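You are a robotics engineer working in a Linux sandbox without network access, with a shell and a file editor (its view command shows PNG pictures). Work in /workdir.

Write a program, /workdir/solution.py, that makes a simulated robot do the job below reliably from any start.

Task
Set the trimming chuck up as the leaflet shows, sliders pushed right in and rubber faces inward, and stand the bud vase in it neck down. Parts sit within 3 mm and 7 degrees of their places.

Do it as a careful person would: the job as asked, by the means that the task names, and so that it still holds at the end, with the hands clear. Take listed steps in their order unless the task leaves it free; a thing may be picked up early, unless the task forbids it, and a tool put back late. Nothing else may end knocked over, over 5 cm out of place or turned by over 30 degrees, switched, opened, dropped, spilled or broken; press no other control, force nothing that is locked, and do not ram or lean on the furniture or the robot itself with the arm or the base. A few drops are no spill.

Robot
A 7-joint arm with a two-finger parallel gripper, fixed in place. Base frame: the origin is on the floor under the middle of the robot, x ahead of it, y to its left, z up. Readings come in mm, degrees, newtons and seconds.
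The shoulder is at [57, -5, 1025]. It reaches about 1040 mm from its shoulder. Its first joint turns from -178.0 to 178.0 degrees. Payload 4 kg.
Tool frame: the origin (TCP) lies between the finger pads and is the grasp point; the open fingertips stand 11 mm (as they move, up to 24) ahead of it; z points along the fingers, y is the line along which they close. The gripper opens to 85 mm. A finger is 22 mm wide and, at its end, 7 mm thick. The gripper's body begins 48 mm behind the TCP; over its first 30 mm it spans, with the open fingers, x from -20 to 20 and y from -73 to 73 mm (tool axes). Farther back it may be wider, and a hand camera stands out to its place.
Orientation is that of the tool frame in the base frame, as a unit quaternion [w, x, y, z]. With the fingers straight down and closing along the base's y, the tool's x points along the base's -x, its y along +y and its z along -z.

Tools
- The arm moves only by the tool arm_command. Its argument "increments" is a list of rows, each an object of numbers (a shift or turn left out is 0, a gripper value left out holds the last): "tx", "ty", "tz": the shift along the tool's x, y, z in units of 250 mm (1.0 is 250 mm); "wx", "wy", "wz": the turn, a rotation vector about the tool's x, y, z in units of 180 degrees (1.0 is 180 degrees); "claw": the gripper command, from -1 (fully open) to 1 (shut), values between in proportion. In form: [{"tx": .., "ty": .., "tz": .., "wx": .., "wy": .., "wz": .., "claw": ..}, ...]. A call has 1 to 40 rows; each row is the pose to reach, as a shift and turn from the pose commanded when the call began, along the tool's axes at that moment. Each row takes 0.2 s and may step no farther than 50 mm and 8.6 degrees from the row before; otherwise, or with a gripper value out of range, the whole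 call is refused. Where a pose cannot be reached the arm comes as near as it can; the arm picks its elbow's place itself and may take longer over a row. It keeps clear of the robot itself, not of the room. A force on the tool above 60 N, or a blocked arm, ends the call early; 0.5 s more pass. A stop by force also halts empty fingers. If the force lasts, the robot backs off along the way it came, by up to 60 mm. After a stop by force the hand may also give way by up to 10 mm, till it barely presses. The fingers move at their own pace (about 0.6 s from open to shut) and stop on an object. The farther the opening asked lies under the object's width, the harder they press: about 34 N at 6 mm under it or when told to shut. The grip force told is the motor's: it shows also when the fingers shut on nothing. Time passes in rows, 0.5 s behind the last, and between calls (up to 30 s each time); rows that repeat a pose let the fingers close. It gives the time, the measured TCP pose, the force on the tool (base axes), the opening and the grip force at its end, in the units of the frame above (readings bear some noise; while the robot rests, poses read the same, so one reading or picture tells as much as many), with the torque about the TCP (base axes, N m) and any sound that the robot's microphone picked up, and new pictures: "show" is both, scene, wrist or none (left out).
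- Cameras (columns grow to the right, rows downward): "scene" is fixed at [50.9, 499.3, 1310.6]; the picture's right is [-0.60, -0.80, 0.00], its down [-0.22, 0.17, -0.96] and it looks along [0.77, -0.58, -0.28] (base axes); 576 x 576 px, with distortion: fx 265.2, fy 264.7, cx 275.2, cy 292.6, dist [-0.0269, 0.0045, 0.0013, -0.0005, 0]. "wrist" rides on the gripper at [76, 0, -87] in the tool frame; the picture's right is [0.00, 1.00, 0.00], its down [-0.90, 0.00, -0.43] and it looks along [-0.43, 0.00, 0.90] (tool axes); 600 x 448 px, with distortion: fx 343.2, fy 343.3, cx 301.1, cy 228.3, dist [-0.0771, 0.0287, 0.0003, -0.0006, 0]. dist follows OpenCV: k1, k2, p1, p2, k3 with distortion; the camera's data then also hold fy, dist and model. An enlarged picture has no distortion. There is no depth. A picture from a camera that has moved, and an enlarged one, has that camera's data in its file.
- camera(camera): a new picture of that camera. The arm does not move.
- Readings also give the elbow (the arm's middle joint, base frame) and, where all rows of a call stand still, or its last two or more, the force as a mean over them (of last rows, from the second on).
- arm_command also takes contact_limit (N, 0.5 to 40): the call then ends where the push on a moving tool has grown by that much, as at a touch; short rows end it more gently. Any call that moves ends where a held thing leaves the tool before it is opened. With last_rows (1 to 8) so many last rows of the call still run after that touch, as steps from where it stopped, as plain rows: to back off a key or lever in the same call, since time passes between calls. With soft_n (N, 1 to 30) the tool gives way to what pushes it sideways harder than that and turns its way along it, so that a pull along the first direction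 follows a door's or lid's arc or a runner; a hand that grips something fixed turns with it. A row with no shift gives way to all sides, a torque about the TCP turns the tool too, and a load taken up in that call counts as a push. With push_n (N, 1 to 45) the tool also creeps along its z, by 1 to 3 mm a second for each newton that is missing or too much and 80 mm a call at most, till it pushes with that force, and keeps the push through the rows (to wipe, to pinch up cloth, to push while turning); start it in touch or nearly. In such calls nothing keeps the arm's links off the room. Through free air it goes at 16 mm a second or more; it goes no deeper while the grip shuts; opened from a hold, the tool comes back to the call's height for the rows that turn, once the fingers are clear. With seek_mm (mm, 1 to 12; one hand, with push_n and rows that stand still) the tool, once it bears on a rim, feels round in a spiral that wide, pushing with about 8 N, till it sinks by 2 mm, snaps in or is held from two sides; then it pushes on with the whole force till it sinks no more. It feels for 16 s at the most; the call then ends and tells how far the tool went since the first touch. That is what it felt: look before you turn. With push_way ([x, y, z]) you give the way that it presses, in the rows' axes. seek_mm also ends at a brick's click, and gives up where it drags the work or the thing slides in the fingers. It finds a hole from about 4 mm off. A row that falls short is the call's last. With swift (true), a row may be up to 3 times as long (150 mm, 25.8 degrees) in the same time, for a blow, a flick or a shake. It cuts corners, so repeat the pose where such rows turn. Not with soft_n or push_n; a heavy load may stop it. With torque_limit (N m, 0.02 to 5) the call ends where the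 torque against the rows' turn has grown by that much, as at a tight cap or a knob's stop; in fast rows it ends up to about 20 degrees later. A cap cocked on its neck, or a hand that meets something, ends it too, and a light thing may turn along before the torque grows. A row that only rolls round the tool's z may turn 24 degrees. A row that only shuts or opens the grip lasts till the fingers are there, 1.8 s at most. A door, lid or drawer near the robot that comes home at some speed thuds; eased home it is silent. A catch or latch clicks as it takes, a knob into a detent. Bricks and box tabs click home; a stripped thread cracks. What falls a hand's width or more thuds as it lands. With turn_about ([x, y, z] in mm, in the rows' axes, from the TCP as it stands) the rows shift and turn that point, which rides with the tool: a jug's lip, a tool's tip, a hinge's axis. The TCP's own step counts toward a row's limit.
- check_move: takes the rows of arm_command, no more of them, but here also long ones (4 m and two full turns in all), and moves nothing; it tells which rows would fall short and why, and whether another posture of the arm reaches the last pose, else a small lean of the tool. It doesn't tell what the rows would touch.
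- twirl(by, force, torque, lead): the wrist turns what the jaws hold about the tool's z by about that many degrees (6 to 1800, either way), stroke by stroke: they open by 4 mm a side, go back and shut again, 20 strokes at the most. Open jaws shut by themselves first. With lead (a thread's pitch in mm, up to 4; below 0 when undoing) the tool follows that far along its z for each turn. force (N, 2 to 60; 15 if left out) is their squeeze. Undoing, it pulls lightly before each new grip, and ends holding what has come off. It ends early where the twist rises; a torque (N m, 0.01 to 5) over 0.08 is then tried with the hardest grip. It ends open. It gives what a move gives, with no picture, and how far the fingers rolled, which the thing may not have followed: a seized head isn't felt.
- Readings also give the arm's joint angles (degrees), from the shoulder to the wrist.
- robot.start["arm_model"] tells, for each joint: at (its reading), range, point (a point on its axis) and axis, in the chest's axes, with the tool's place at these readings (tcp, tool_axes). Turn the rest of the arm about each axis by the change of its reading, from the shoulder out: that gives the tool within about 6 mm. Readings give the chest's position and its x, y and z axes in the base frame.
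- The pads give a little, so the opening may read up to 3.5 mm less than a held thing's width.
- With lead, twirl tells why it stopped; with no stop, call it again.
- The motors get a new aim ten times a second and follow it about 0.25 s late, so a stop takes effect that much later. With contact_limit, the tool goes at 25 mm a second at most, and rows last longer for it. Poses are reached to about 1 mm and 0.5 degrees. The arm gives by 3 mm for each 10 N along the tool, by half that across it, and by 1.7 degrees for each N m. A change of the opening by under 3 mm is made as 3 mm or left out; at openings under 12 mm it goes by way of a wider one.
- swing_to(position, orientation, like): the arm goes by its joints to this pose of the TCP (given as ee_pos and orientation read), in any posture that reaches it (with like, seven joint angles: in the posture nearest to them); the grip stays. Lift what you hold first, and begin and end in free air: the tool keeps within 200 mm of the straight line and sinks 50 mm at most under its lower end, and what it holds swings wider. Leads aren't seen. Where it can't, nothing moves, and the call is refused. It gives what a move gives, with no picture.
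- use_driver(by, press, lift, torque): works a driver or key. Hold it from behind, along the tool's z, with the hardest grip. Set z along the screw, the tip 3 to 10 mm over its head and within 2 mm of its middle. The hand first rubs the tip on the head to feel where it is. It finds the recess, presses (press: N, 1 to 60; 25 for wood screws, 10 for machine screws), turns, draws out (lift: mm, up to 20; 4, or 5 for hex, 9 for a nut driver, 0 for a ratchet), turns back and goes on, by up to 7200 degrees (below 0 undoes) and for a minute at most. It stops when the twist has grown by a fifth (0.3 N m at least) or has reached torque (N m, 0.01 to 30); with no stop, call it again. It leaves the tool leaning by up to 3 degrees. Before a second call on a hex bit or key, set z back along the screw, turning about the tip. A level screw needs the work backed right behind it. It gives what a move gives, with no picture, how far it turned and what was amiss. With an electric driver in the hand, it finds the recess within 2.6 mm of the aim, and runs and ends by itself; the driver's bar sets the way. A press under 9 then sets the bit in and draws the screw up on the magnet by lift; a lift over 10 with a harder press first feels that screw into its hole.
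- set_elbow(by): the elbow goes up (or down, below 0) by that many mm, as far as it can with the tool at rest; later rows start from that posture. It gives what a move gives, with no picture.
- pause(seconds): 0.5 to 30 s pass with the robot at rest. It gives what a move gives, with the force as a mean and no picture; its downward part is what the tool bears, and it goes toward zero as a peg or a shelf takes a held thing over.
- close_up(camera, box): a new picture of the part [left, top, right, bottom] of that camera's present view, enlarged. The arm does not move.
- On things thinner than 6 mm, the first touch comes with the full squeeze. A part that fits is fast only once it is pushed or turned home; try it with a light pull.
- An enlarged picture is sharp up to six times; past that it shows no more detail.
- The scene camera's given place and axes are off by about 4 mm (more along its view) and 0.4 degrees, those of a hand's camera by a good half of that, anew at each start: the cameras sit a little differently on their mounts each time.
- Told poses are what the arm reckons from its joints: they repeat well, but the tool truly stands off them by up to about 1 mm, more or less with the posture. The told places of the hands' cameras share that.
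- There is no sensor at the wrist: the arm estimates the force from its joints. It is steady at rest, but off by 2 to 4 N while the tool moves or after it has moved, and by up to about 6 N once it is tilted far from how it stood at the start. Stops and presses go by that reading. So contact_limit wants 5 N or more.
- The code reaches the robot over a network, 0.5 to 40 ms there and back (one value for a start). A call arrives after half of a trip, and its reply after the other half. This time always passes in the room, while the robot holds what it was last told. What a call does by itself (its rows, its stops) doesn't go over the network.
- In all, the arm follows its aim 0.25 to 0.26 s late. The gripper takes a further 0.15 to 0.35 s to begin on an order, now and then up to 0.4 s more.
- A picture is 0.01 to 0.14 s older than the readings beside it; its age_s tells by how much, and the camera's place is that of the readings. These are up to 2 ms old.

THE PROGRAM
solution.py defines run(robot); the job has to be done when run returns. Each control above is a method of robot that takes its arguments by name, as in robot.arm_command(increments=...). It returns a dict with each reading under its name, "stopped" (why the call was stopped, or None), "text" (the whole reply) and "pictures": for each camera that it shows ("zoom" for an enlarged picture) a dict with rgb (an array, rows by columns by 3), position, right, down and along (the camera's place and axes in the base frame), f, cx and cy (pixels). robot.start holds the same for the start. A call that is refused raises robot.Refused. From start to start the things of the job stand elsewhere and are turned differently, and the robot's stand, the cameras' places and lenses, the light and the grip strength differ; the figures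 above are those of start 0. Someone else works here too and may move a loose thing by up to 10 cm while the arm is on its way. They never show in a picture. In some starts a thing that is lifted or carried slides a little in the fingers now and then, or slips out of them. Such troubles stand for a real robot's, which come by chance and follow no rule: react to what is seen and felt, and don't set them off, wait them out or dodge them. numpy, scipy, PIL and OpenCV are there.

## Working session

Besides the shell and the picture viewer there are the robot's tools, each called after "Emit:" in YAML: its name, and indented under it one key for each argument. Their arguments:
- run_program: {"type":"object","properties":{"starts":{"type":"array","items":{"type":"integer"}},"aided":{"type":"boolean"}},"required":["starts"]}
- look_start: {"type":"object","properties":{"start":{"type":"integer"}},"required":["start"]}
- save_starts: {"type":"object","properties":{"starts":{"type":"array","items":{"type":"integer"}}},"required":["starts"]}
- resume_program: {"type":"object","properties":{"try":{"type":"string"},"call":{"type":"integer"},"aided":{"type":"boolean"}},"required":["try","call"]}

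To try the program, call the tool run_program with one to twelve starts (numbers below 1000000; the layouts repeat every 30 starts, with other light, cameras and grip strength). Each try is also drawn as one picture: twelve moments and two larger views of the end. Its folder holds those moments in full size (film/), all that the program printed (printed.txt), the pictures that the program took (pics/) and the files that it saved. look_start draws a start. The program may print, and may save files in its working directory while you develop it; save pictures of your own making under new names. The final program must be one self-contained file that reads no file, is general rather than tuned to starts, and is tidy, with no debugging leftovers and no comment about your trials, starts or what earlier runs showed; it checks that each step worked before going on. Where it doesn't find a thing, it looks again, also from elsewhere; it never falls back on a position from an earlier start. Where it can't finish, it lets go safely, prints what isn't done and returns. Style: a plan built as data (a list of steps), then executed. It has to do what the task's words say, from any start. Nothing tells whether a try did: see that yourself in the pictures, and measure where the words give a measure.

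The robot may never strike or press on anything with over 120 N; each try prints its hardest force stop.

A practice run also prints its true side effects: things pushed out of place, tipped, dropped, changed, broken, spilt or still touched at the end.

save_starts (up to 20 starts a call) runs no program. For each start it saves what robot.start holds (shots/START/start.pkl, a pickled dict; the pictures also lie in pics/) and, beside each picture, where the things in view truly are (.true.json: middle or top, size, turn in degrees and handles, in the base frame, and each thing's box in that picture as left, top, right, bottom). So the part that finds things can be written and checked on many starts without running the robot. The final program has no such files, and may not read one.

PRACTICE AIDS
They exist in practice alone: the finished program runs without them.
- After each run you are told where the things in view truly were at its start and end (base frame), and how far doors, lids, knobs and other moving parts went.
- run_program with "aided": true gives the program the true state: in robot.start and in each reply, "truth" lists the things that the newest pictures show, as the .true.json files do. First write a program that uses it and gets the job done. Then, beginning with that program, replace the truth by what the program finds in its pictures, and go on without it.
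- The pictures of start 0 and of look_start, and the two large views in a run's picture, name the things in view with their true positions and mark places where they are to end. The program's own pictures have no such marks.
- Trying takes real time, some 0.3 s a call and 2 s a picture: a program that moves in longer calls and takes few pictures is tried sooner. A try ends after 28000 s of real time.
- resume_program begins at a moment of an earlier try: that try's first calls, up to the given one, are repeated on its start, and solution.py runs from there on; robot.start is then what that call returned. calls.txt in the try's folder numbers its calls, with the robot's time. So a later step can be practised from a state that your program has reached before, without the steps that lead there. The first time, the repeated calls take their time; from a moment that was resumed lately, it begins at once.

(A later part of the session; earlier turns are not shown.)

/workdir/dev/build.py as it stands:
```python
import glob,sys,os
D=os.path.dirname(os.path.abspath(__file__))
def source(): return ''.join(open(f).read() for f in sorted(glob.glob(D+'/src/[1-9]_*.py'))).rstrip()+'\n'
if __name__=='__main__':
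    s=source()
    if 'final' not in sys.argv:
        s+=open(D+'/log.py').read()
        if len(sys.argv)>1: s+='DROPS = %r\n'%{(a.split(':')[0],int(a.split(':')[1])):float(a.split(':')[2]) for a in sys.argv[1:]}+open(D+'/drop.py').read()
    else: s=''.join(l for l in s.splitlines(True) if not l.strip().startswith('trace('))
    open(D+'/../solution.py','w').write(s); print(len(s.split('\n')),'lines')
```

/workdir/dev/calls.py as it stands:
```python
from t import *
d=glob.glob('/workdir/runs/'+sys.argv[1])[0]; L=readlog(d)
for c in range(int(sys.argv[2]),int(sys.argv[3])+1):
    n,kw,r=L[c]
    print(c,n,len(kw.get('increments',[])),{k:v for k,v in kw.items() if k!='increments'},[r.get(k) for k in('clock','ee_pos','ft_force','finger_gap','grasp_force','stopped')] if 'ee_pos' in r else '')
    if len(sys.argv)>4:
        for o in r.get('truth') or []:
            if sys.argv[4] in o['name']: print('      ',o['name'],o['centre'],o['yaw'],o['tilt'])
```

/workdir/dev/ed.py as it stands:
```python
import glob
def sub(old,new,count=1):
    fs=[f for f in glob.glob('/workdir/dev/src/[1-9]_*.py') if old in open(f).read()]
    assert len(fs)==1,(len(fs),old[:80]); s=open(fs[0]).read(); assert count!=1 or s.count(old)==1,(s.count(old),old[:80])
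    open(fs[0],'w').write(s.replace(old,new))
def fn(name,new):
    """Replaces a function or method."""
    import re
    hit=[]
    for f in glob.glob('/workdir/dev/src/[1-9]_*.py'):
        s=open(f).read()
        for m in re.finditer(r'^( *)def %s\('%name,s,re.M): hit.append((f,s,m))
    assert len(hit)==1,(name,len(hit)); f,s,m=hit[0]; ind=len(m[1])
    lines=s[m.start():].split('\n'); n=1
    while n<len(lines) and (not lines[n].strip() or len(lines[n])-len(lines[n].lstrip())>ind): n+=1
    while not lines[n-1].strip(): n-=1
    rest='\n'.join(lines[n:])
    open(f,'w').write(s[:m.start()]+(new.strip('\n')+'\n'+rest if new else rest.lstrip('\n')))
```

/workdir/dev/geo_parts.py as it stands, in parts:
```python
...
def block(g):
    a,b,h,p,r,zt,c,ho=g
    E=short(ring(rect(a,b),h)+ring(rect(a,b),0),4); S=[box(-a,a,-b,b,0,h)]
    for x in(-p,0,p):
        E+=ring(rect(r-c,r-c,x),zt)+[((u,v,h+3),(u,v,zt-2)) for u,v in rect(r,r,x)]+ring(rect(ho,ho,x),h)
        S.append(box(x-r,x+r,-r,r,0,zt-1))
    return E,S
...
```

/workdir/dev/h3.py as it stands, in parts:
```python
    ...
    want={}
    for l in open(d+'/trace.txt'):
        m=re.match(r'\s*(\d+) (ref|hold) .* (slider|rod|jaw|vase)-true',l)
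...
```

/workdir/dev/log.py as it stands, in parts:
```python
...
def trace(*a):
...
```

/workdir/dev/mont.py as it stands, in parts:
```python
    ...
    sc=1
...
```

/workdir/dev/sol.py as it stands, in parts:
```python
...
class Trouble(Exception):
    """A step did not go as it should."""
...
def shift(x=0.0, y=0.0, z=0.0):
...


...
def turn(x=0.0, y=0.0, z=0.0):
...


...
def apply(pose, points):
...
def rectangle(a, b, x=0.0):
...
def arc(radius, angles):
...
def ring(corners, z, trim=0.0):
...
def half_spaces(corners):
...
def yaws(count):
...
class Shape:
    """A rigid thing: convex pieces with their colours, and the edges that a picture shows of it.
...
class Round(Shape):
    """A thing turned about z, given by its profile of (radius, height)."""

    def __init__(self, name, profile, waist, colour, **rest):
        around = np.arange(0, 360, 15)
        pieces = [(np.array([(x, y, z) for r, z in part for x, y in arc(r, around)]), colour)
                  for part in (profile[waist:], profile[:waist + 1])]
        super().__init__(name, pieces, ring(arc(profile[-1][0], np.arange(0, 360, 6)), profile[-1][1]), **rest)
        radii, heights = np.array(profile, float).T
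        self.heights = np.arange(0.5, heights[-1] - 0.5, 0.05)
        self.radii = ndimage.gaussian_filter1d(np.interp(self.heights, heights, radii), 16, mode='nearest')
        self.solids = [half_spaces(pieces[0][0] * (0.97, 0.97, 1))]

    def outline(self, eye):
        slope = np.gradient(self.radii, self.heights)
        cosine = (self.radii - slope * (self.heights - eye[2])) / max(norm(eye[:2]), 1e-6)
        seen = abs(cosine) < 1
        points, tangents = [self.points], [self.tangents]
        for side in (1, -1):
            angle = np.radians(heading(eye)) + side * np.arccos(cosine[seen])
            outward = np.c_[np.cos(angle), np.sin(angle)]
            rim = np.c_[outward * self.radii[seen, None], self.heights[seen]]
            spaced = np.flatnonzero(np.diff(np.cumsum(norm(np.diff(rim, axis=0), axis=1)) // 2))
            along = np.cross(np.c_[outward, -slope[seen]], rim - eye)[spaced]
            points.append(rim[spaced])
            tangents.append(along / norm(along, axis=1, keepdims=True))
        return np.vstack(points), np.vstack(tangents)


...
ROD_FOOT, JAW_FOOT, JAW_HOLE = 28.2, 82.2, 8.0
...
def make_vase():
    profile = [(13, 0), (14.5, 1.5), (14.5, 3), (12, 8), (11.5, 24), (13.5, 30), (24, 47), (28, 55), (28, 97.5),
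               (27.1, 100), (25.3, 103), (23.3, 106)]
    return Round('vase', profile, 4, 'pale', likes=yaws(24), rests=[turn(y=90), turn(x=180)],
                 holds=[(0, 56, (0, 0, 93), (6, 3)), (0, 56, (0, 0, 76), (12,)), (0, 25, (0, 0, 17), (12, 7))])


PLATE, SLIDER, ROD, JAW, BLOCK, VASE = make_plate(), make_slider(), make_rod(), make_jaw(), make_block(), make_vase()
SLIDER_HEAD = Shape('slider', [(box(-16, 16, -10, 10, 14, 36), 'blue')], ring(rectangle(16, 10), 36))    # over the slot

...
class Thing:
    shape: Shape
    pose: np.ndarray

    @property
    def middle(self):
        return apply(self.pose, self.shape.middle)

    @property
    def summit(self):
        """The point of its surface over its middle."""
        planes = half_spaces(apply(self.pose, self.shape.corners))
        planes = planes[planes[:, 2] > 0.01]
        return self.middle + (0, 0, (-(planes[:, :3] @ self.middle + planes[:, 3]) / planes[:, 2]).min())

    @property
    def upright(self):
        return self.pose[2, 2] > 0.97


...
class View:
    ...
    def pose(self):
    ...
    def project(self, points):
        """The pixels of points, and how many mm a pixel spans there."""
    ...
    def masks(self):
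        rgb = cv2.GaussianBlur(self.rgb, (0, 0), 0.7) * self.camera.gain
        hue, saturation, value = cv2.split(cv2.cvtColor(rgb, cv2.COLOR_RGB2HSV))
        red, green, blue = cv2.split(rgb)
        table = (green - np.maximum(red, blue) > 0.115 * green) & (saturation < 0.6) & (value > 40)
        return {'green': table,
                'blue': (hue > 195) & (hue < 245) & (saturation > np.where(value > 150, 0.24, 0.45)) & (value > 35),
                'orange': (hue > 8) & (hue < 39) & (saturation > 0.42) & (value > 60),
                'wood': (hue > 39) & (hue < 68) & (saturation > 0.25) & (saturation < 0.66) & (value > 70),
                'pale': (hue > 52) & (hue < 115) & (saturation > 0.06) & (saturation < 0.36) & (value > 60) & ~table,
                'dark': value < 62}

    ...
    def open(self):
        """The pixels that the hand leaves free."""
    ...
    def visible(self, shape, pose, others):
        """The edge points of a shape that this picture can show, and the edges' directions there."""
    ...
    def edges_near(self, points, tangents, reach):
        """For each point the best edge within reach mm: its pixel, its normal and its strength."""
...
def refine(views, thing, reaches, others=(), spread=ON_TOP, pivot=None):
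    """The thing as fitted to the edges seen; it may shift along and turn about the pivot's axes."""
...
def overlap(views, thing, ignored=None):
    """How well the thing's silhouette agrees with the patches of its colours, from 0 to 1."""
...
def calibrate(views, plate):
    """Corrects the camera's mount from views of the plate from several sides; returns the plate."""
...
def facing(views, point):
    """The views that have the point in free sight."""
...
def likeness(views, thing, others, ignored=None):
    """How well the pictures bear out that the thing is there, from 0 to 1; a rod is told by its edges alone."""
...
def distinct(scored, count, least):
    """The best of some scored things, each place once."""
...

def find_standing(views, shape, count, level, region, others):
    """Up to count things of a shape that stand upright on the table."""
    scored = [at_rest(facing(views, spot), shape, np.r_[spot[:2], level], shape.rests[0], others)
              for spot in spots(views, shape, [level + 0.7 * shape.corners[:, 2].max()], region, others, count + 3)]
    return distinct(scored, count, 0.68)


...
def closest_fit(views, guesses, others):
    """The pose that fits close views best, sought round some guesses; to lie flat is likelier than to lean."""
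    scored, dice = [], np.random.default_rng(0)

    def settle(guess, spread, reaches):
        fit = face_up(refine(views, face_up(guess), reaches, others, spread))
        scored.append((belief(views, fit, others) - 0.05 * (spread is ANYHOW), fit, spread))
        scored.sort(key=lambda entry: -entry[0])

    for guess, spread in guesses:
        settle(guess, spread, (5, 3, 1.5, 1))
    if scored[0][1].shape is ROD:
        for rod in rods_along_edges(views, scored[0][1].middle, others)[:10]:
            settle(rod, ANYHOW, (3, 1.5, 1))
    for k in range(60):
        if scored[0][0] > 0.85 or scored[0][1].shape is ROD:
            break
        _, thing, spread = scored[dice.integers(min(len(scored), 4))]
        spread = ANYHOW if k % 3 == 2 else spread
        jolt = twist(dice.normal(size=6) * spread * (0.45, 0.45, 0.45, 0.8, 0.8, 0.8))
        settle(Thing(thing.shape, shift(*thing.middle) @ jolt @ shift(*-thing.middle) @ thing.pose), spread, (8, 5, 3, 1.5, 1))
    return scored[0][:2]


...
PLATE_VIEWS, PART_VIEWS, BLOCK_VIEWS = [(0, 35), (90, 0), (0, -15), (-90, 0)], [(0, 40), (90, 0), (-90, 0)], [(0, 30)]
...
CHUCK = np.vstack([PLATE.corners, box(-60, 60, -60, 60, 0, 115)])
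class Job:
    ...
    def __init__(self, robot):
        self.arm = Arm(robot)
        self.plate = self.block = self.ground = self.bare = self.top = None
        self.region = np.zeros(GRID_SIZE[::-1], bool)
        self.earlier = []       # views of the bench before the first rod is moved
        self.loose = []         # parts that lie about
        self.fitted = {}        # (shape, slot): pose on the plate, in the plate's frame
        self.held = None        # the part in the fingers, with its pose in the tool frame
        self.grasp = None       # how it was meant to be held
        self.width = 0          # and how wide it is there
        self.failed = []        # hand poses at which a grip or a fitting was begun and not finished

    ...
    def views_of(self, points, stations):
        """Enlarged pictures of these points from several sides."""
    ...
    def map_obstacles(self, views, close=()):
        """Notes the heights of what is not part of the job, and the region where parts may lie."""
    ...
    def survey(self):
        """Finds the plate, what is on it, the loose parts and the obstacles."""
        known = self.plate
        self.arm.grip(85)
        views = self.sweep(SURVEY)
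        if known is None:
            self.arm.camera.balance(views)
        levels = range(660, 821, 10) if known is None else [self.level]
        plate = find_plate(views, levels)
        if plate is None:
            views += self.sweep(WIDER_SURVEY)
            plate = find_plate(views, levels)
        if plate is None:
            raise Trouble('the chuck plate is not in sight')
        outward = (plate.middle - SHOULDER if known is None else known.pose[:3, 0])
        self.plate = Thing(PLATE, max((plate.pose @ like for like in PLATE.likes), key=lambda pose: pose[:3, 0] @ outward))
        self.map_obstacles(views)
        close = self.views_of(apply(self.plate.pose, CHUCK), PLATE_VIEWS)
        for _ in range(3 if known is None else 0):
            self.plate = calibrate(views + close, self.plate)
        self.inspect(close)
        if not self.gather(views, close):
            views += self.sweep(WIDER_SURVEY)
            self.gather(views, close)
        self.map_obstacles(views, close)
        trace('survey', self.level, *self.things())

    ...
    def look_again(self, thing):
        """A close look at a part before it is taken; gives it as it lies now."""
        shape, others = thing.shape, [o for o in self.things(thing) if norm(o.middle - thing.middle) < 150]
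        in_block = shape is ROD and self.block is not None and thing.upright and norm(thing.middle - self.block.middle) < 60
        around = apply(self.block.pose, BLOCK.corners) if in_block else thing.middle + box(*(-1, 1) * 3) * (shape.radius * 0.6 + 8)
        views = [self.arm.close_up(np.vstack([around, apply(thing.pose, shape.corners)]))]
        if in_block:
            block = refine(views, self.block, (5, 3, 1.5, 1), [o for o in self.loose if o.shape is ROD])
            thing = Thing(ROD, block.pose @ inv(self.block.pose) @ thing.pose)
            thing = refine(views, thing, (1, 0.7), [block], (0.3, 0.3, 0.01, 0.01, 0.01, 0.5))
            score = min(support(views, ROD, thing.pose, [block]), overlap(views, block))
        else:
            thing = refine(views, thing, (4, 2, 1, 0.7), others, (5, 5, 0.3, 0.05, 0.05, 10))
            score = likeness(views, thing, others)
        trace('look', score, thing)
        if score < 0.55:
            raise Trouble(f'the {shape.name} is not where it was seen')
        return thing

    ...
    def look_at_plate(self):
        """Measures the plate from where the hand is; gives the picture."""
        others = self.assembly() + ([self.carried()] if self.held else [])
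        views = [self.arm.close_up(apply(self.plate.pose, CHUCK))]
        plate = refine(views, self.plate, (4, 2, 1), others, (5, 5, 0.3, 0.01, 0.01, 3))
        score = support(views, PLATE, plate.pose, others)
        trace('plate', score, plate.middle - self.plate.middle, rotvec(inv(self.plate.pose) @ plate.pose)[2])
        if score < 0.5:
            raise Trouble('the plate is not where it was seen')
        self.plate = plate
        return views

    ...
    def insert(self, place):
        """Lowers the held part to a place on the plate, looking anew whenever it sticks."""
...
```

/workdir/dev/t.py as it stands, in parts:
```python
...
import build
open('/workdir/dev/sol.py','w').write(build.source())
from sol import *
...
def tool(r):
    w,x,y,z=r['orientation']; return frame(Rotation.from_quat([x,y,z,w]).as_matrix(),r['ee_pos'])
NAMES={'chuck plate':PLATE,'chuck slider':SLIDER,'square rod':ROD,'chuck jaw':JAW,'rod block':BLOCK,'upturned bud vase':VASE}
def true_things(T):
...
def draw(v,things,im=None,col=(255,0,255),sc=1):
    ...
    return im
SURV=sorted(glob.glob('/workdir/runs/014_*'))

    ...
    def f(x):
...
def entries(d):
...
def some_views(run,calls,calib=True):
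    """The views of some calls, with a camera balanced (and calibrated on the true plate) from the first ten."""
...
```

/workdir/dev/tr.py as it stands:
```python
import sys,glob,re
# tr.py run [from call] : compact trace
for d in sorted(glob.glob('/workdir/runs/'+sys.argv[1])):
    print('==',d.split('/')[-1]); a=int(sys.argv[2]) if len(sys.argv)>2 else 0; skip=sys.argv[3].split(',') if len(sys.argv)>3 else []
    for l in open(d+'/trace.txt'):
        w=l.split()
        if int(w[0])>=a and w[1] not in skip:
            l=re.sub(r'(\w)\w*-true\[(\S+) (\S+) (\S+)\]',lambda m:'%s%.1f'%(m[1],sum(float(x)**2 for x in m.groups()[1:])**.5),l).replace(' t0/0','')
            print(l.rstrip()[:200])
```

```bash
cd /workdir; python3 - <<'EOF'
import sys; sys.path.insert(0,'dev')
from ed import *
sub('''    @property
    def level(self):
        return self.plate.pose[2, 3]

''','')
sub('''        self.plate = self.block = self.ground = self.bare = self.top = None
''','''        self.plate = self.block = self.level = self.ground = self.bare = self.top = None
''')
sub('''        self.map_obstacles(views)
        close = self.views_of(apply(self.plate.pose, CHUCK), PLATE_VIEWS)
        for _ in range(3 if known is None else 0):
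            self.plate = calibrate(views + close, self.plate)
''','''        self.level = self.plate.pose[2, 3]
        self.map_obstacles(views)
        close = self.views_of(apply(self.plate.pose, CHUCK), PLATE_VIEWS)
        for _ in range(3 if known is None else 0):
            self.plate = calibrate(views + close, self.plate)
            self.level = self.plate.pose[2, 3]
''')
sub('''        plate = refine(views, self.plate, (4, 2, 1), others, (5, 5, 0.3, 0.01, 0.01, 3))
''','''        plate = Thing(PLATE, shift(z=self.level - self.plate.pose[2, 3]) @ self.plate.pose)
        plate = refine(views, plate, (4, 2, 1), others, (5, 5, 0.3, 0.01, 0.01, 3))
''')
fn('support','''
def sightings(views, shape, pose, others):
    """At how many of a shape's visible edge points the pictures do show an edge, and how many there are."""
    hits, count = 0, 0
    for view in views:
        points, tangents = view.visible(shape, pose, others)
        if len(points):
            points = apply(pose, points)
            found, _, strength = view.edges_near(points, tangents @ pose[:3, :3].T, 0.8)
            pixels, scale = view.project(points)
            hits += (np.clip((strength - 2) / 5, 0, 1) * (norm(found - pixels, axis=1) < np.maximum(1, 0.6 / scale))).sum()
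            count += len(points)
    return hits, count


def support(views, shape, pose, others=()):
    """The share of a shape's visible outline that the pictures bear out."""
    hits, count = sightings(views, shape, pose, others)
    return hits / max(count, 15)
''')
sub('''        table = (green - np.maximum''','''        glare = self.rgb[..., 0] > 245      # red is cut off there, which makes things look greener
        table = (green - np.maximum''')
sub('''(hue > 8) & (hue < 39) & (saturation > 0.42)''','''(hue > 8) & (hue < np.where(glare & (saturation > 0.6), 55, 39)) & (saturation > 0.42)''')
sub('''(hue > 39) & (hue < 68) & (saturation > 0.25) & (saturation < 0.66) & (value > 70),''','''(hue > 39) & (hue < np.where(glare, 90, 68)) & (saturation > 0.22) & (saturation < 0.66) & (value > 70),''')
sub('''            score = min(support(views, ROD, thing.pose, [block]), overlap(views, block))
''','''            score = min(support(views, ROD, thing.pose, [block]), support(views, BLOCK, block.pose, [thing]))
''')
sub('''            score = likeness(views, thing, others)
        trace('look\'''','''            score = max(likeness(views, thing, others), support(views, shape, thing.pose, others) - 0.15)
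        trace('look\'''')
sub('''SLIDER_HEAD = ''','''JAW_SOCKET = Shape('jaw', JAW.pieces, ring(rectangle(6.9, 6.9, JAW_HOLE), 0))
SLIDER_HEAD = ''')
EOF
cat > /tmp/q3.py <<'EOF'
import sys; sys.path.insert(0,'/workdir/dev')
from t import *
sol.VERB=False
# evidence for the socket, for jaws as seen in surveys and close looks
import re
for run in sys.argv[1:]:
    tr=open('/workdir/runs/'+run+'/trace.txt').read()
    looks=[int(m[1]) for m in re.finditer(r'(\d+) look \S+ jaw',tr)]
    cams=[i for i,(n,kw,r) in enumerate(entries('/workdir/runs/'+run)) if n=='camera']
    groups=[cams[i:i+6] for i in range(0,len(cams)-5,6)]+[[c] for c in looks]
    V=some_views(run,set(sum(groups,[])))
    for g in groups:
        vs=[V[c] for c in g]; T=[]
        for v in vs:
            for o in v.truth:
                if o['name']=='chuck jaw' and o['centre'][2]<770 and not any(norm(np.subtract(o['centre'],q['centre']))<5 for q in T): T.append(o)
        row=[]
        for o in T:
            if 3<o['tilt']<177 or (len(g)==1 and norm(np.subtract(o['centre'],vs[0].tool[:3,3])[:2])>25): continue
            th=Thing(JAW,shift(*o['centre'])@turn(z=o['yaw'])@shift(*-JAW.middle)); near=facing(vs,th.middle) if len(g)>1 else vs
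            th=refine(near,th,(3,1.5,1)); fl=th.pose@shift(z=28)@turn(x=180)
            h,c=sightings(near,JAW_SOCKET,fl,[])
            row.append('%s %.2f(%d) L%.2f'%('UP' if o['tilt']<90 else 'FLIPPED',h/max(c,1),c,likeness(near,th,[])))
        if row: print(run,g[0],len(g),row)
EOF
export OMP_NUM_THREADS=1; python3 /tmp/q3.py 033_start131 033_start127 033_start129 033_start120 033_start125 033_start122 033_start128
```

```text
033_start131 5 6 ['UP 0.00(144) L0.86', 'UP 0.00(144) L0.87', 'UP 0.00(72) L0.88']
033_start131 86 6 ['UP 0.00(144) L0.86', 'UP 0.00(144) L0.86', 'UP 0.00(72) L0.89']
033_start131 197 6 ['FLIPPED 0.48(173) L0.82']
033_start131 272 6 ['FLIPPED 0.63(144) L0.78']
033_start131 347 6 ['FLIPPED 0.71(58) L0.81']
033_start131 424 6 ['FLIPPED 0.60(144) L0.79']
033_start131 155 1 ['UP 0.00(36) L0.97']
033_start131 171 1 ['UP 0.00(36) L0.95']
033_start131 187 1 ['UP 0.00(36) L0.98']
033_start131 218 1 ['FLIPPED 1.00(36) L0.98']
033_start131 293 1 ['FLIPPED 0.75(36) L0.84']
033_start131 370 1 ['FLIPPED 0.97(36) L0.94']
033_start131 446 1 ['FLIPPED 0.83(36) L0.97']
033_start127 5 6 ['UP 0.00(144) L0.83', 'UP 0.00(144) L0.85', 'UP 0.00(127) L0.87']
033_start127 86 6 ['UP 0.00(144) L0.80', 'UP 0.00(144) L0.84', 'UP 0.00(128) L0.87']
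033_start127 144 6 ['UP 0.00(144) L0.82', 'UP 0.00(144) L0.85', 'UP 0.00(127) L0.86']
033_start127 173 6 ['UP 0.00(144) L0.82', 'UP 0.00(144) L0.85', 'UP 0.00(126) L0.85']
033_start127 228 6 ['UP 0.00(72) L0.85', 'UP 0.00(72) L0.85', 'UP 0.00(95) L0.86']
033_start127 242 6 ['UP 0.00(108) L0.76', 'UP 0.00(108) L0.85', 'UP 0.00(91) L0.86']
033_start127 298 1 ['UP 0.00(36) L0.94']
033_start127 314 1 ['UP 0.00(36) L0.96']
033_start127 330 1 ['UP 0.00(36) L0.96']
033_start129 5 6 ['UP 0.00(72) L0.89', 'UP 0.00(144) L0.88', 'UP 0.00(72) L0.87']
033_start129 86 6 ['UP 0.00(72) L0.88', 'UP 0.00(144) L0.86', 'UP 0.00(72) L0.86']
033_start129 155 1 ['UP 0.04(36) L0.97']
033_start129 171 1 ['UP 0.01(36) L0.97']
033_start129 188 1 ['UP 0.03(36) L0.94']
033_start129 199 1 ['UP 0.01(36) L0.97']
033_start120 5 6 ['UP 0.01(154) L0.90', 'UP 0.01(72) L0.87', 'UP 0.01(144) L0.84']
033_start120 87 6 ['UP 0.03(144) L0.89', 'UP 0.00(72) L0.86', 'UP 0.00(164) L0.82']
033_start120 156 1 ['UP 0.09(36) L0.97']
033_start120 173 1 ['UP 0.08(36) L0.93']
033_start120 189 1 ['UP 0.08(36) L0.91']
033_start125 5 6 ['UP 0.00(144) L0.84', 'UP 0.00(180) L0.87', 'UP 0.00(216) L0.87']
033_start125 40 6 ['UP 0.00(144) L0.86', 'UP 0.00(180) L0.88', 'UP 0.00(216) L0.87']
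033_start125 109 6 ['UP 0.00(144) L0.85', 'UP 0.00(180) L0.88', 'UP 0.00(216) L0.88']
033_start125 179 6 ['UP 0.00(144) L0.87', 'UP 0.00(180) L0.88', 'UP 0.00(216) L0.87']
033_start125 269 6 ['UP 0.01(180) L0.86', 'UP 0.04(216) L0.86']
033_start125 248 1 ['UP 0.00(36) L0.93']
033_start125 292 1 ['UP 0.00(36) L0.95']
033_start125 308 1 ['UP 0.00(36) L0.95']
033_start122 5 6 ['UP 0.00(144) L0.88', 'UP 0.00(144) L0.85', 'UP 0.00(72) L0.86']
033_start122 87 6 ['UP 0.00(144) L0.88', 'UP 0.00(144) L0.85', 'UP 0.00(72) L0.85']
033_start122 158 1 ['UP 0.00(36) L0.93']
033_start122 174 1 ['UP 0.00(36) L0.95']
033_start122 190 1 ['UP 0.00(36) L0.90']
033_start128 5 6 ['UP 0.01(144) L0.87', 'UP 0.00(72) L0.85', 'UP 0.00(72) L0.84']
033_start128 86 6 ['UP 0.01(144) L0.87', 'UP 0.00(72) L0.84', 'UP 0.00(72) L0.85']
033_start128 156 1 ['UP 0.02(36) L0.97']
033_start128 180 1 ['UP 0.01(36) L0.96']
033_start128 196 1 ['UP 0.01(36) L0.94']
033_start128 208 1 ['UP 0.11(36) L0.92']
```

```bash
cd /workdir; python3 - <<'EOF'
import sys; sys.path.insert(0,'dev')
from ed import *
sub('''def find_standing(''','''def right_way_up(views, thing, others):
    """A jaw looks much the same upside down: gives it so turned that its socket is where the pictures show it."""
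    if thing.shape is not JAW:
        return thing
    flipped = Thing(JAW, thing.pose @ shift(z=28) @ turn(x=180))
    return max(thing, flipped, key=lambda jaw: np.dot(sightings(views, JAW_SOCKET, jaw.pose, others), (1, -0.27)))


def find_standing(''')
sub('''    """Up to count things of a shape that stand upright on the table."""''','''    """Up to count things of a shape that stand on the table."""''')
sub('''    return distinct(scored, count, 0.68)
''','''    return [right_way_up(views, thing, others) for thing in distinct(scored, count, 0.73 if shape is SLIDER else 0.68)]
''')
sub('''    return scored[0][:2]
''','''    return scored[0][0], right_way_up(views, scored[0][1], others)
''')
sub('''        if score < 0.55:
            raise Trouble(f'the {shape.name} is not where it was seen')
''','''        if score < 0.55 or right_way_up(views, thing, others) is not thing:
            raise Trouble(f'the {shape.name} does not lie as it was seen')
''')
EOF
python3 dev/build.py; grep -c . runs/033_start131/calls.txt; sed -n 190,196p runs/033_start131/calls.txt | cut -c1-150; python3 dev/tr.py 033_start125 240 plate,inspect,rods,ref,hold,lowered,confirm | cut -c1-220 | head -8;  python3 dev/calls.py 033_start125 246 249 jaw | cut -c1-200
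```

```text
1841 lines
499
190 253.9 s arm_command
191 255.0 s arm_command
192 261.7 s arm_command
193 262.6 s arm_command
194 264.1 s arm_command
195 265.8 s set_elbow
196 269.5 s arm_command
== 033_start125
245 STEP put a jaw on rod 1, rubber face inward
245 choose [504.0 -24.0 753.5] cost 0.00 1.10 width 22 lean 0.00 None
248 look 0.94 j1.7
251 gripped 22.10 [0.2 0.3 1.0]
261 STEP put a jaw on rod 2, rubber face inward
261 choose [482.5 92.8 753.5] cost 0.00 1.10 width 22 lean 0.00 None
264 look 0.00 j70.0
246 arm_command 1 {} [366.5, [688.6, -46.8, 891.3], [-1.3, -1.1, -2.8], 36.8, 0.1, None]
       chuck jaw [483.0, 93.0, 754.0] -111.0 0
       chuck jaw [504.0, -23.0, 754.0] -15.0 0
       chuck jaw [714.0, 192.0, 754.0] 129.0 0
247 arm_command 11 {} [369.2, [507.3, -24.9, 825.1], [-1.2, 0.9, 0.5], 36.8, 0.1, None]
       chuck jaw [483.0, 93.0, 754.0] -111.0 0
       chuck jaw [504.0, -23.0, 754.0] -15.0 0
       chuck jaw [714.0, 192.0, 754.0] 129.0 0
248 close_up 0 {'camera': 'wrist', 'box': [192, 162, 398, 316]} 
       chuck jaw [483.0, 93.0, 754.0] -111.0 0
       chuck jaw [504.0, -23.0, 754.0] -15.0 0
       chuck jaw [714.0, 192.0, 754.0] 129.0 0
249 arm_command 2 {} [370.2, [505.6, -25.4, 815.3], [-1.3, 1.5, -1.3], 36.8, 0.0, None]
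       chuck jaw [483.0, 93.0, 754.0] -111.0 0
       chuck jaw [504.0, -23.0, 754.0] -15.0 0
       chuck jaw [714.0, 192.0, 754.0] 129.0 0
```

Emit:
run_program:
  starts: [131]
  aided: true

```text
start 131: the program ran to its end; ended at 553 s after 343 calls; force stops 0; side effects: none; picture: runs/034_start131/film.png
truly, at the start (base frame, mm): chuck plate middle [675.0, 58.0, 753.0], turned -86.0 degrees; chuck slider middle [538.0, 233.0, 758.0], turned -101.0 degrees; square rod middle [552.0, -143.0, 781.0], turned -93.0 degrees; chuck jaw middle [510.0, 80.0, 754.0], turned 71.0 degrees; chuck slider middle [620.0, 212.0, 758.0], turned 88.0 degrees; square rod middle [550.0, -179.0, 781.0], turned -93.0 degrees; chuck jaw middle [650.0, 274.0, 754.0], turned -92.0 degrees; chuck slider middle [707.0, 221.0, 758.0], turned 139.0 degrees; square rod middle [548.0, -215.0, 781.0], turned -93.0 degrees; chuck jaw middle [805.0, 305.0, 754.0], turned -143.0 degrees; upturned bud vase middle [774.0, -193.0, 793.0], turned -132.0 degrees; red thumb nut middle [610.0, -415.0, 876.0], turned -90.0 degrees; rod block middle [550.0, -179.0, 752.0], turned -93.0 degrees; brush bridge middle [610.0, -500.0, 853.0], turned -90.0 degrees; new screen middle [610.0, -500.0, 827.0], turned -90.0 degrees; red thumb nut middle [610.0, -585.0, 876.0], turned -90.0 degrees
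truly, at the end (base frame, mm): chuck plate middle [675.0, 58.0, 753.0], turned -86.0 degrees; chuck slider middle [707.0, 11.0, 770.0], turned 123.0 degrees; chuck jaw middle [697.0, 100.0, 836.0], turned 63.0 degrees; chuck slider middle [619.0, 54.0, 770.0], turned 4.0 degrees; square rod middle [620.0, 54.0, 803.0], turned -86.0 degrees; chuck jaw middle [628.0, 55.0, 836.0], turned -177.0 degrees; chuck slider middle [701.0, 108.0, 770.0], turned -117.0 degrees; square rod middle [701.0, 108.0, 803.0], turned -27.0 degrees; chuck jaw middle [700.0, 20.0, 835.0], turned -57.0 degrees; upturned bud vase middle [675.0, 59.0, 820.0], turned 17.0 degrees; leaflet middle [925.0, 55.0, 873.0], turned -90.0 degrees; bisque collar middle [734.0, -155.0, 755.0], turned -88.0 degrees; rod block middle [549.0, -179.0, 752.0], turned -93.0 degrees
Trouble: stopped in row 6: the held thing left the tool; the commanded pose is now the measured one.
Trouble: the fingers missed the vase.
Done: the chuck is set up and the vase stands in it.
```

```bash
cd /workdir; python3 dev/tr.py 034_start131 150 plate,inspect,rods,ref,hold,confirm | cut -c1-200 | head -70
```

```text
== 034_start131
152 STEP put a jaw on rod 1, rubber face inward
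152 choose [510.8 81.2 753.6] cost 0.00 1.10 width 22 lean 0.00 None
155 look 0.97 j0.2
158 gripped 22.00 [-0.4 0.3 -0.2]
165 lowered True [0.6 0.1 0.4]
168 STEP put a jaw on rod 2, rubber face inward
168 choose [651.3 274.7 753.6] cost 0.00 1.10 width 22 lean 0.00 None
171 look 0.95 j0.7
174 gripped 22.00 [0.0 -0.1 0.0]
181 lowered True [0.3 0.1 -0.2]
184 STEP put a jaw on rod 3, rubber face inward
184 choose [806.6 305.5 753.6] cost 1.05 4.14 width 22 lean 30.00 [507.5 -42.5 753.6]
187 look 0.88 j1.5
190 gripped 22.30 [-0.3 -0.2 -0.3]
192 TROUBLE stopped in row 6: the held thing left the tool; the commanded pose is now the measured one
215 survey 739.60 p1.0 b1.2 j1.0 t6/6 j0.5 t4/5 r0.3 t1/3 r1.2 t1/1 r0.8 s1.1 s1.2 s0.4 j2.2 v1.3
215 STEP put a jaw on rod 3, rubber face inward
215 way out 3.23 44 2.10
219 look 0.98 j0.6
222 gripped 43.60 [-0.2 0.1 -0.2]
227 choose [607.5 245.0 753.6] cost 0.00 1.56 width 22 lean 0.00 None
231 look 0.93 j0.6
234 gripped 22.00 [-0.1 0.4 0.2]
241 lowered True [0.4 -0.2 1.0]
244 STEP stand the vase neck down between the jaws
244 choose [775.0 -192.6 792.3] cost 0.73 0.37 width 56 lean 15.00 None
248 look 0.92 v0.9
251 gripped 0.00 [0.0 0.1 -0.3]
251 TROUBLE the fingers missed the vase
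275 fallen vase [692.5 -315.0 753.6] 0.57 v136.5 t0/180 0.62 v115.0 t90/180 0.61 v131.2 t0/180 0.66 v135.3 t41/180
275 fallen vase [810.0 -262.5 785.6] 0.58 v10.4 t0/180 0.67 v41.3 t90/180 0.81 v2.3 t0/180 0.77 v30.9 t12/180
275 fallen vase [835.0 242.5 777.6] 0.56 v517.6 t0/180 0.64 v519.3 t90/180 0.65 v514.3 t0/180 0.63 v491.6 t47/180
275 fallen vase [575.0 52.5 745.6] 0.12 v391.6 t0/180 0.19 v374.0 t90/180 0.18 v383.4 t0/180 0.31 v403.4 t4/180
275 fallen vase [680.0 -297.5 793.6] 0.57 v137.5 t0/180 0.65 v113.1 t90/180 0.61 v130.8 t0/180 0.70 v133.1 t36/180
275 fallen vase [830.0 -312.5 841.6] 0.61 v80.9 t0/180 0.69 v89.4 t90/180 0.61 v76.3 t0/180 0.76 v60.6 t19/180
275 fallen vase [805.0 -260.0 793.6] 0.58 v11.2 t0/180 0.67 v39.3 t90/180 0.81 v2.6 t0/180 0.73 v11.0 t12/180
275 fallen vase [992.5 -182.5 793.6] 0.64 v196.0 t0/180 0.66 v189.9 t90/180 0.67 v202.9 t0/180 0.73 v208.6 t61/180
283 closer 3 0.82 v1.4 t0/180
283 survey 739.60 p1.1 b1.1 j1.1 t6/6 j0.6 t5/5 j1.1 t6/6 r1.5 t0/3 r1.2 t1/1 r0.6 t1/3 s1.0 s1.4 s0.4 v1.4 t0/180
283 STEP stand the vase neck down between the jaws
283 way out 4.28 56 2.85
286 look 0.69 v1.3 t0/180
289 gripped 54.00 [-0.1 -0.3 0.5]
294 choose [542.5 247.5 792.6] cost 1.48 7.76 width 56 lean 135.00 [542.5 247.5 767.6]
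298 look 0.62 v0.6 t0/180
301 gripped 54.40 [0.1 0.1 0.5]
306 choose [542.5 247.5 767.6] cost 1.16 3.48 width 56 lean 45.00 [542.5 247.5 792.6]
309 look 0.86 v1.6 t90/90
312 gripped 54.70 [-0.2 -0.5 0.1]
317 choose [542.5 247.5 792.6] cost 0.35 0.00 width 56 lean 0.00 None
320 look 0.98 v0.9
323 gripped 54.70 [-0.1 -0.6 0.1]
330 lowered True [0.2 0.6 -0.0]
```

```bash
cd /workdir; cat > /tmp/q2.py <<'EOF'
import sys; sys.path.insert(0,'/workdir/dev')
from t import *
ims=[]
for run,calls,shape in (('034_start131',(286,298,283),VASE),('033_start129',(251,326,248),VASE)):
    V=some_views(run,calls)
    for c,v in V.items():
        o=[o for o in v.truth if NAMES.get(o['name']) is shape][0]
        th=Thing(shape,shift(*o['centre'])@turn(z=o['yaw'])@turn(x=o['tilt'])@shift(*-shape.middle))
        th=refine([v],th,(3,1.5,1))
        print(c,support([v],shape,th.pose),overlap([v],th))
        ims.append(cv2.resize(draw(v,[th]),None,fx=.7,fy=.7))
cv2.imwrite('/workdir/pics/a.png',np.vstack([np.hstack(ims[:3]),np.hstack(ims[3:])]))
EOF
python3 /tmp/q2.py
```

```text
283 0.70984566 0.9053019950806231
286 0.5534327 0.7646446976502294
298 0.56229097 0.6622808897269961
248 0.66340256 0.8625289695325307
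251 0.84829813 0.24000261511975068
326 0.6066842 0.6092368753382644
```

View /workdir/pics/a.png

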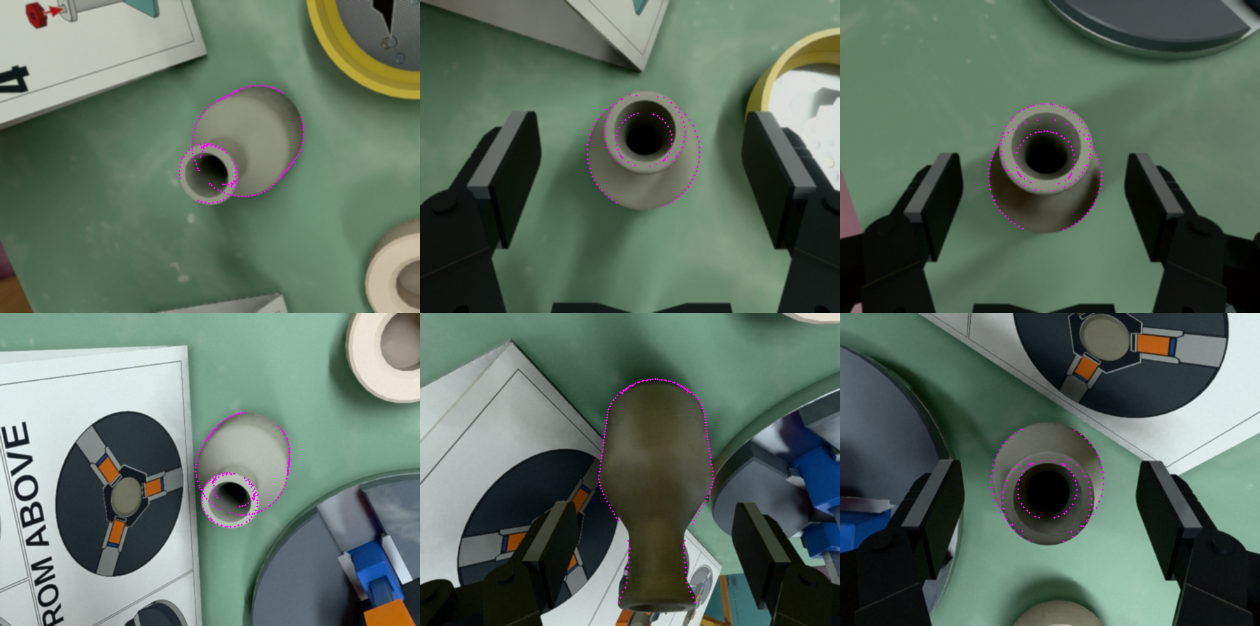

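```bash
cd /workdir; python3 - <<'EOF'
import sys; sys.path.insert(0,'dev')
from ed import *
sub('''    """A thing turned about z, given by its profile of (radius, height)."""

    def __init__(self, name, profile, waist, colour, **rest):
        around = np.arange(0, 360, 15)
        pieces = [(np.array([(x, y, z) for r, z in part for x, y in arc(r, around)]), colour)
                  for part in (profile[waist:], profile[:waist + 1])]
        super().__init__(name, pieces, ring(arc(profile[-1][0], np.arange(0, 360, 6)), profile[-1][1]), **rest)
        radii, heights = np.array(profile, float).T
        self.heights = np.arange(0.5, heights[-1] - 0.5, 0.05)
        self.radii = ndimage.gaussian_filter1d(np.interp(self.heights, heights, radii), 16, mode='nearest')
        self.solids = [half_spaces(pieces[0][0] * (0.97, 0.97, 1))]
''','''    """A thing turned about z, given by convex sections of (radius, height) and the rims that show as edges."""

    def __init__(self, name, sections, rims, colour, **rest):
        bodies = [np.array([(x, y, z) for r, z in section for x, y in arc(r, np.arange(0, 360, 15))]) for section in sections]
        edges = [edge for r, z in rims for edge in ring(arc(r, np.arange(0, 360, 6)), z)]
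        super().__init__(name, [(body, colour) for body in bodies], edges, [body * (0.96, 0.96, 1) for body in bodies], **rest)
        radii, heights = np.array([point for section in sections for point in section], float).T
        self.heights = np.arange(0.5, heights[-1] - 0.5, 0.05)
        self.radii = ndimage.gaussian_filter1d(np.interp(self.heights, heights, radii), 16, mode='nearest')
''')
sub('''    profile = [(13, 0), (14.5, 1.5), (14.5, 3), (12, 8), (11.5, 24), (13.5, 30), (24, 47), (28, 55), (28, 97.5),
               (27.1, 100), (25.3, 103), (23.3, 106)]
    return Round('vase', profile, 4, 'pale', likes=yaws(24), rests=[turn(y=90), turn(x=180)],
''','''    lip, neck = [(13, 0), (14.5, 1.5), (14.5, 3), (12, 8)], [(12, 8), (11.5, 24)]
    belly = [(11.5, 24), (13.5, 30), (24, 47), (28, 55), (28, 97.5), (27.1, 100), (25.3, 103), (23.3, 106)]
    return Round('vase', [lip, neck, belly], [(10.3, 0), belly[-1]], 'pale', likes=yaws(24), rests=[turn(y=90), turn(x=180)],
''')
EOF
cat > /tmp/q2.py <<'EOF'
import sys; sys.path.insert(0,'/workdir/dev')
from t import *
ims=[]
for run,calls,shape in (('034_start131',(286,298,283,248,309,320),VASE),('033_start129',(251,326,248,216),VASE)):
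    V=some_views(run,calls)
    for c,v in V.items():
        o=[o for o in v.truth if NAMES.get(o['name']) is shape][0]
        if o['tilt']==90: continue
        th=Thing(shape,shift(*o['centre'])@turn(z=o['yaw'])@turn(x=o['tilt'])@shift(*-shape.middle))
        th=refine([v],th,(3,1.5,1))
        rs=[support([v],Shape('m',VASE.pieces,ring(arc(r,np.arange(0,360,6)),0)),th.pose) for r in (9,9.5,10,10.5,11,11.5,12,13)]
        print(c,o['tilt'],'%.2f %.2f'%(support([v],shape,th.pose),overlap([v],th)),np.array(rs),th.middle-o['centre'])
EOF
python3 /tmp/q2.py
```

```text
248 0 0.78 0.98 [0. 0. 0. 0. 0. 0. 0. 0.] [ 0.06  0.53 -0.  ]
283 180 0.81 0.91 [0.36 0.32 0.14 1.   1.   0.43 0.   0.  ] [0.55 0.64 0.  ]
286 180 0.79 0.77 [0.54 0.51 0.62 0.75 1.   0.48 0.01 0.03] [-0.03  0.32  0.  ]
298 180 0.73 0.66 [0.51 0.43 0.65 0.67 0.87 0.5  0.13 0.15] [ 0.08 -0.65  0.  ]
320 0 0.97 0.98 [0. 0. 0. 0. 0. 0. 0. 0.] [ 0.7   0.46 -0.  ]
216 0 0.84 0.97 [0. 0. 0. 0. 0. 0. 0. 0.] [-0.44 -1.36 -0.  ]
248 180 0.73 0.86 [0.5  0.36 0.64 0.82 0.83 0.57 0.28 0.02] [ 0.04 -1.66  0.  ]
251 180 0.88 0.24 [0.73 0.81 0.94 0.98 0.97 0.88 0.88 0.84] [-0.87 -1.1  -0.  ]
326 180 0.66 0.61 [0.54 0.35 0.51 0.64 0.74 0.49 0.26 0.28] [-1.09 -1.79  0.  ]
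```

```bash
cd /workdir; sed -i 's/\[(10.3, 0), belly/[(10.8, 0), belly/' dev/src/2_shapes.py; python3 dev/build.py
```

```text
1839 lines
```

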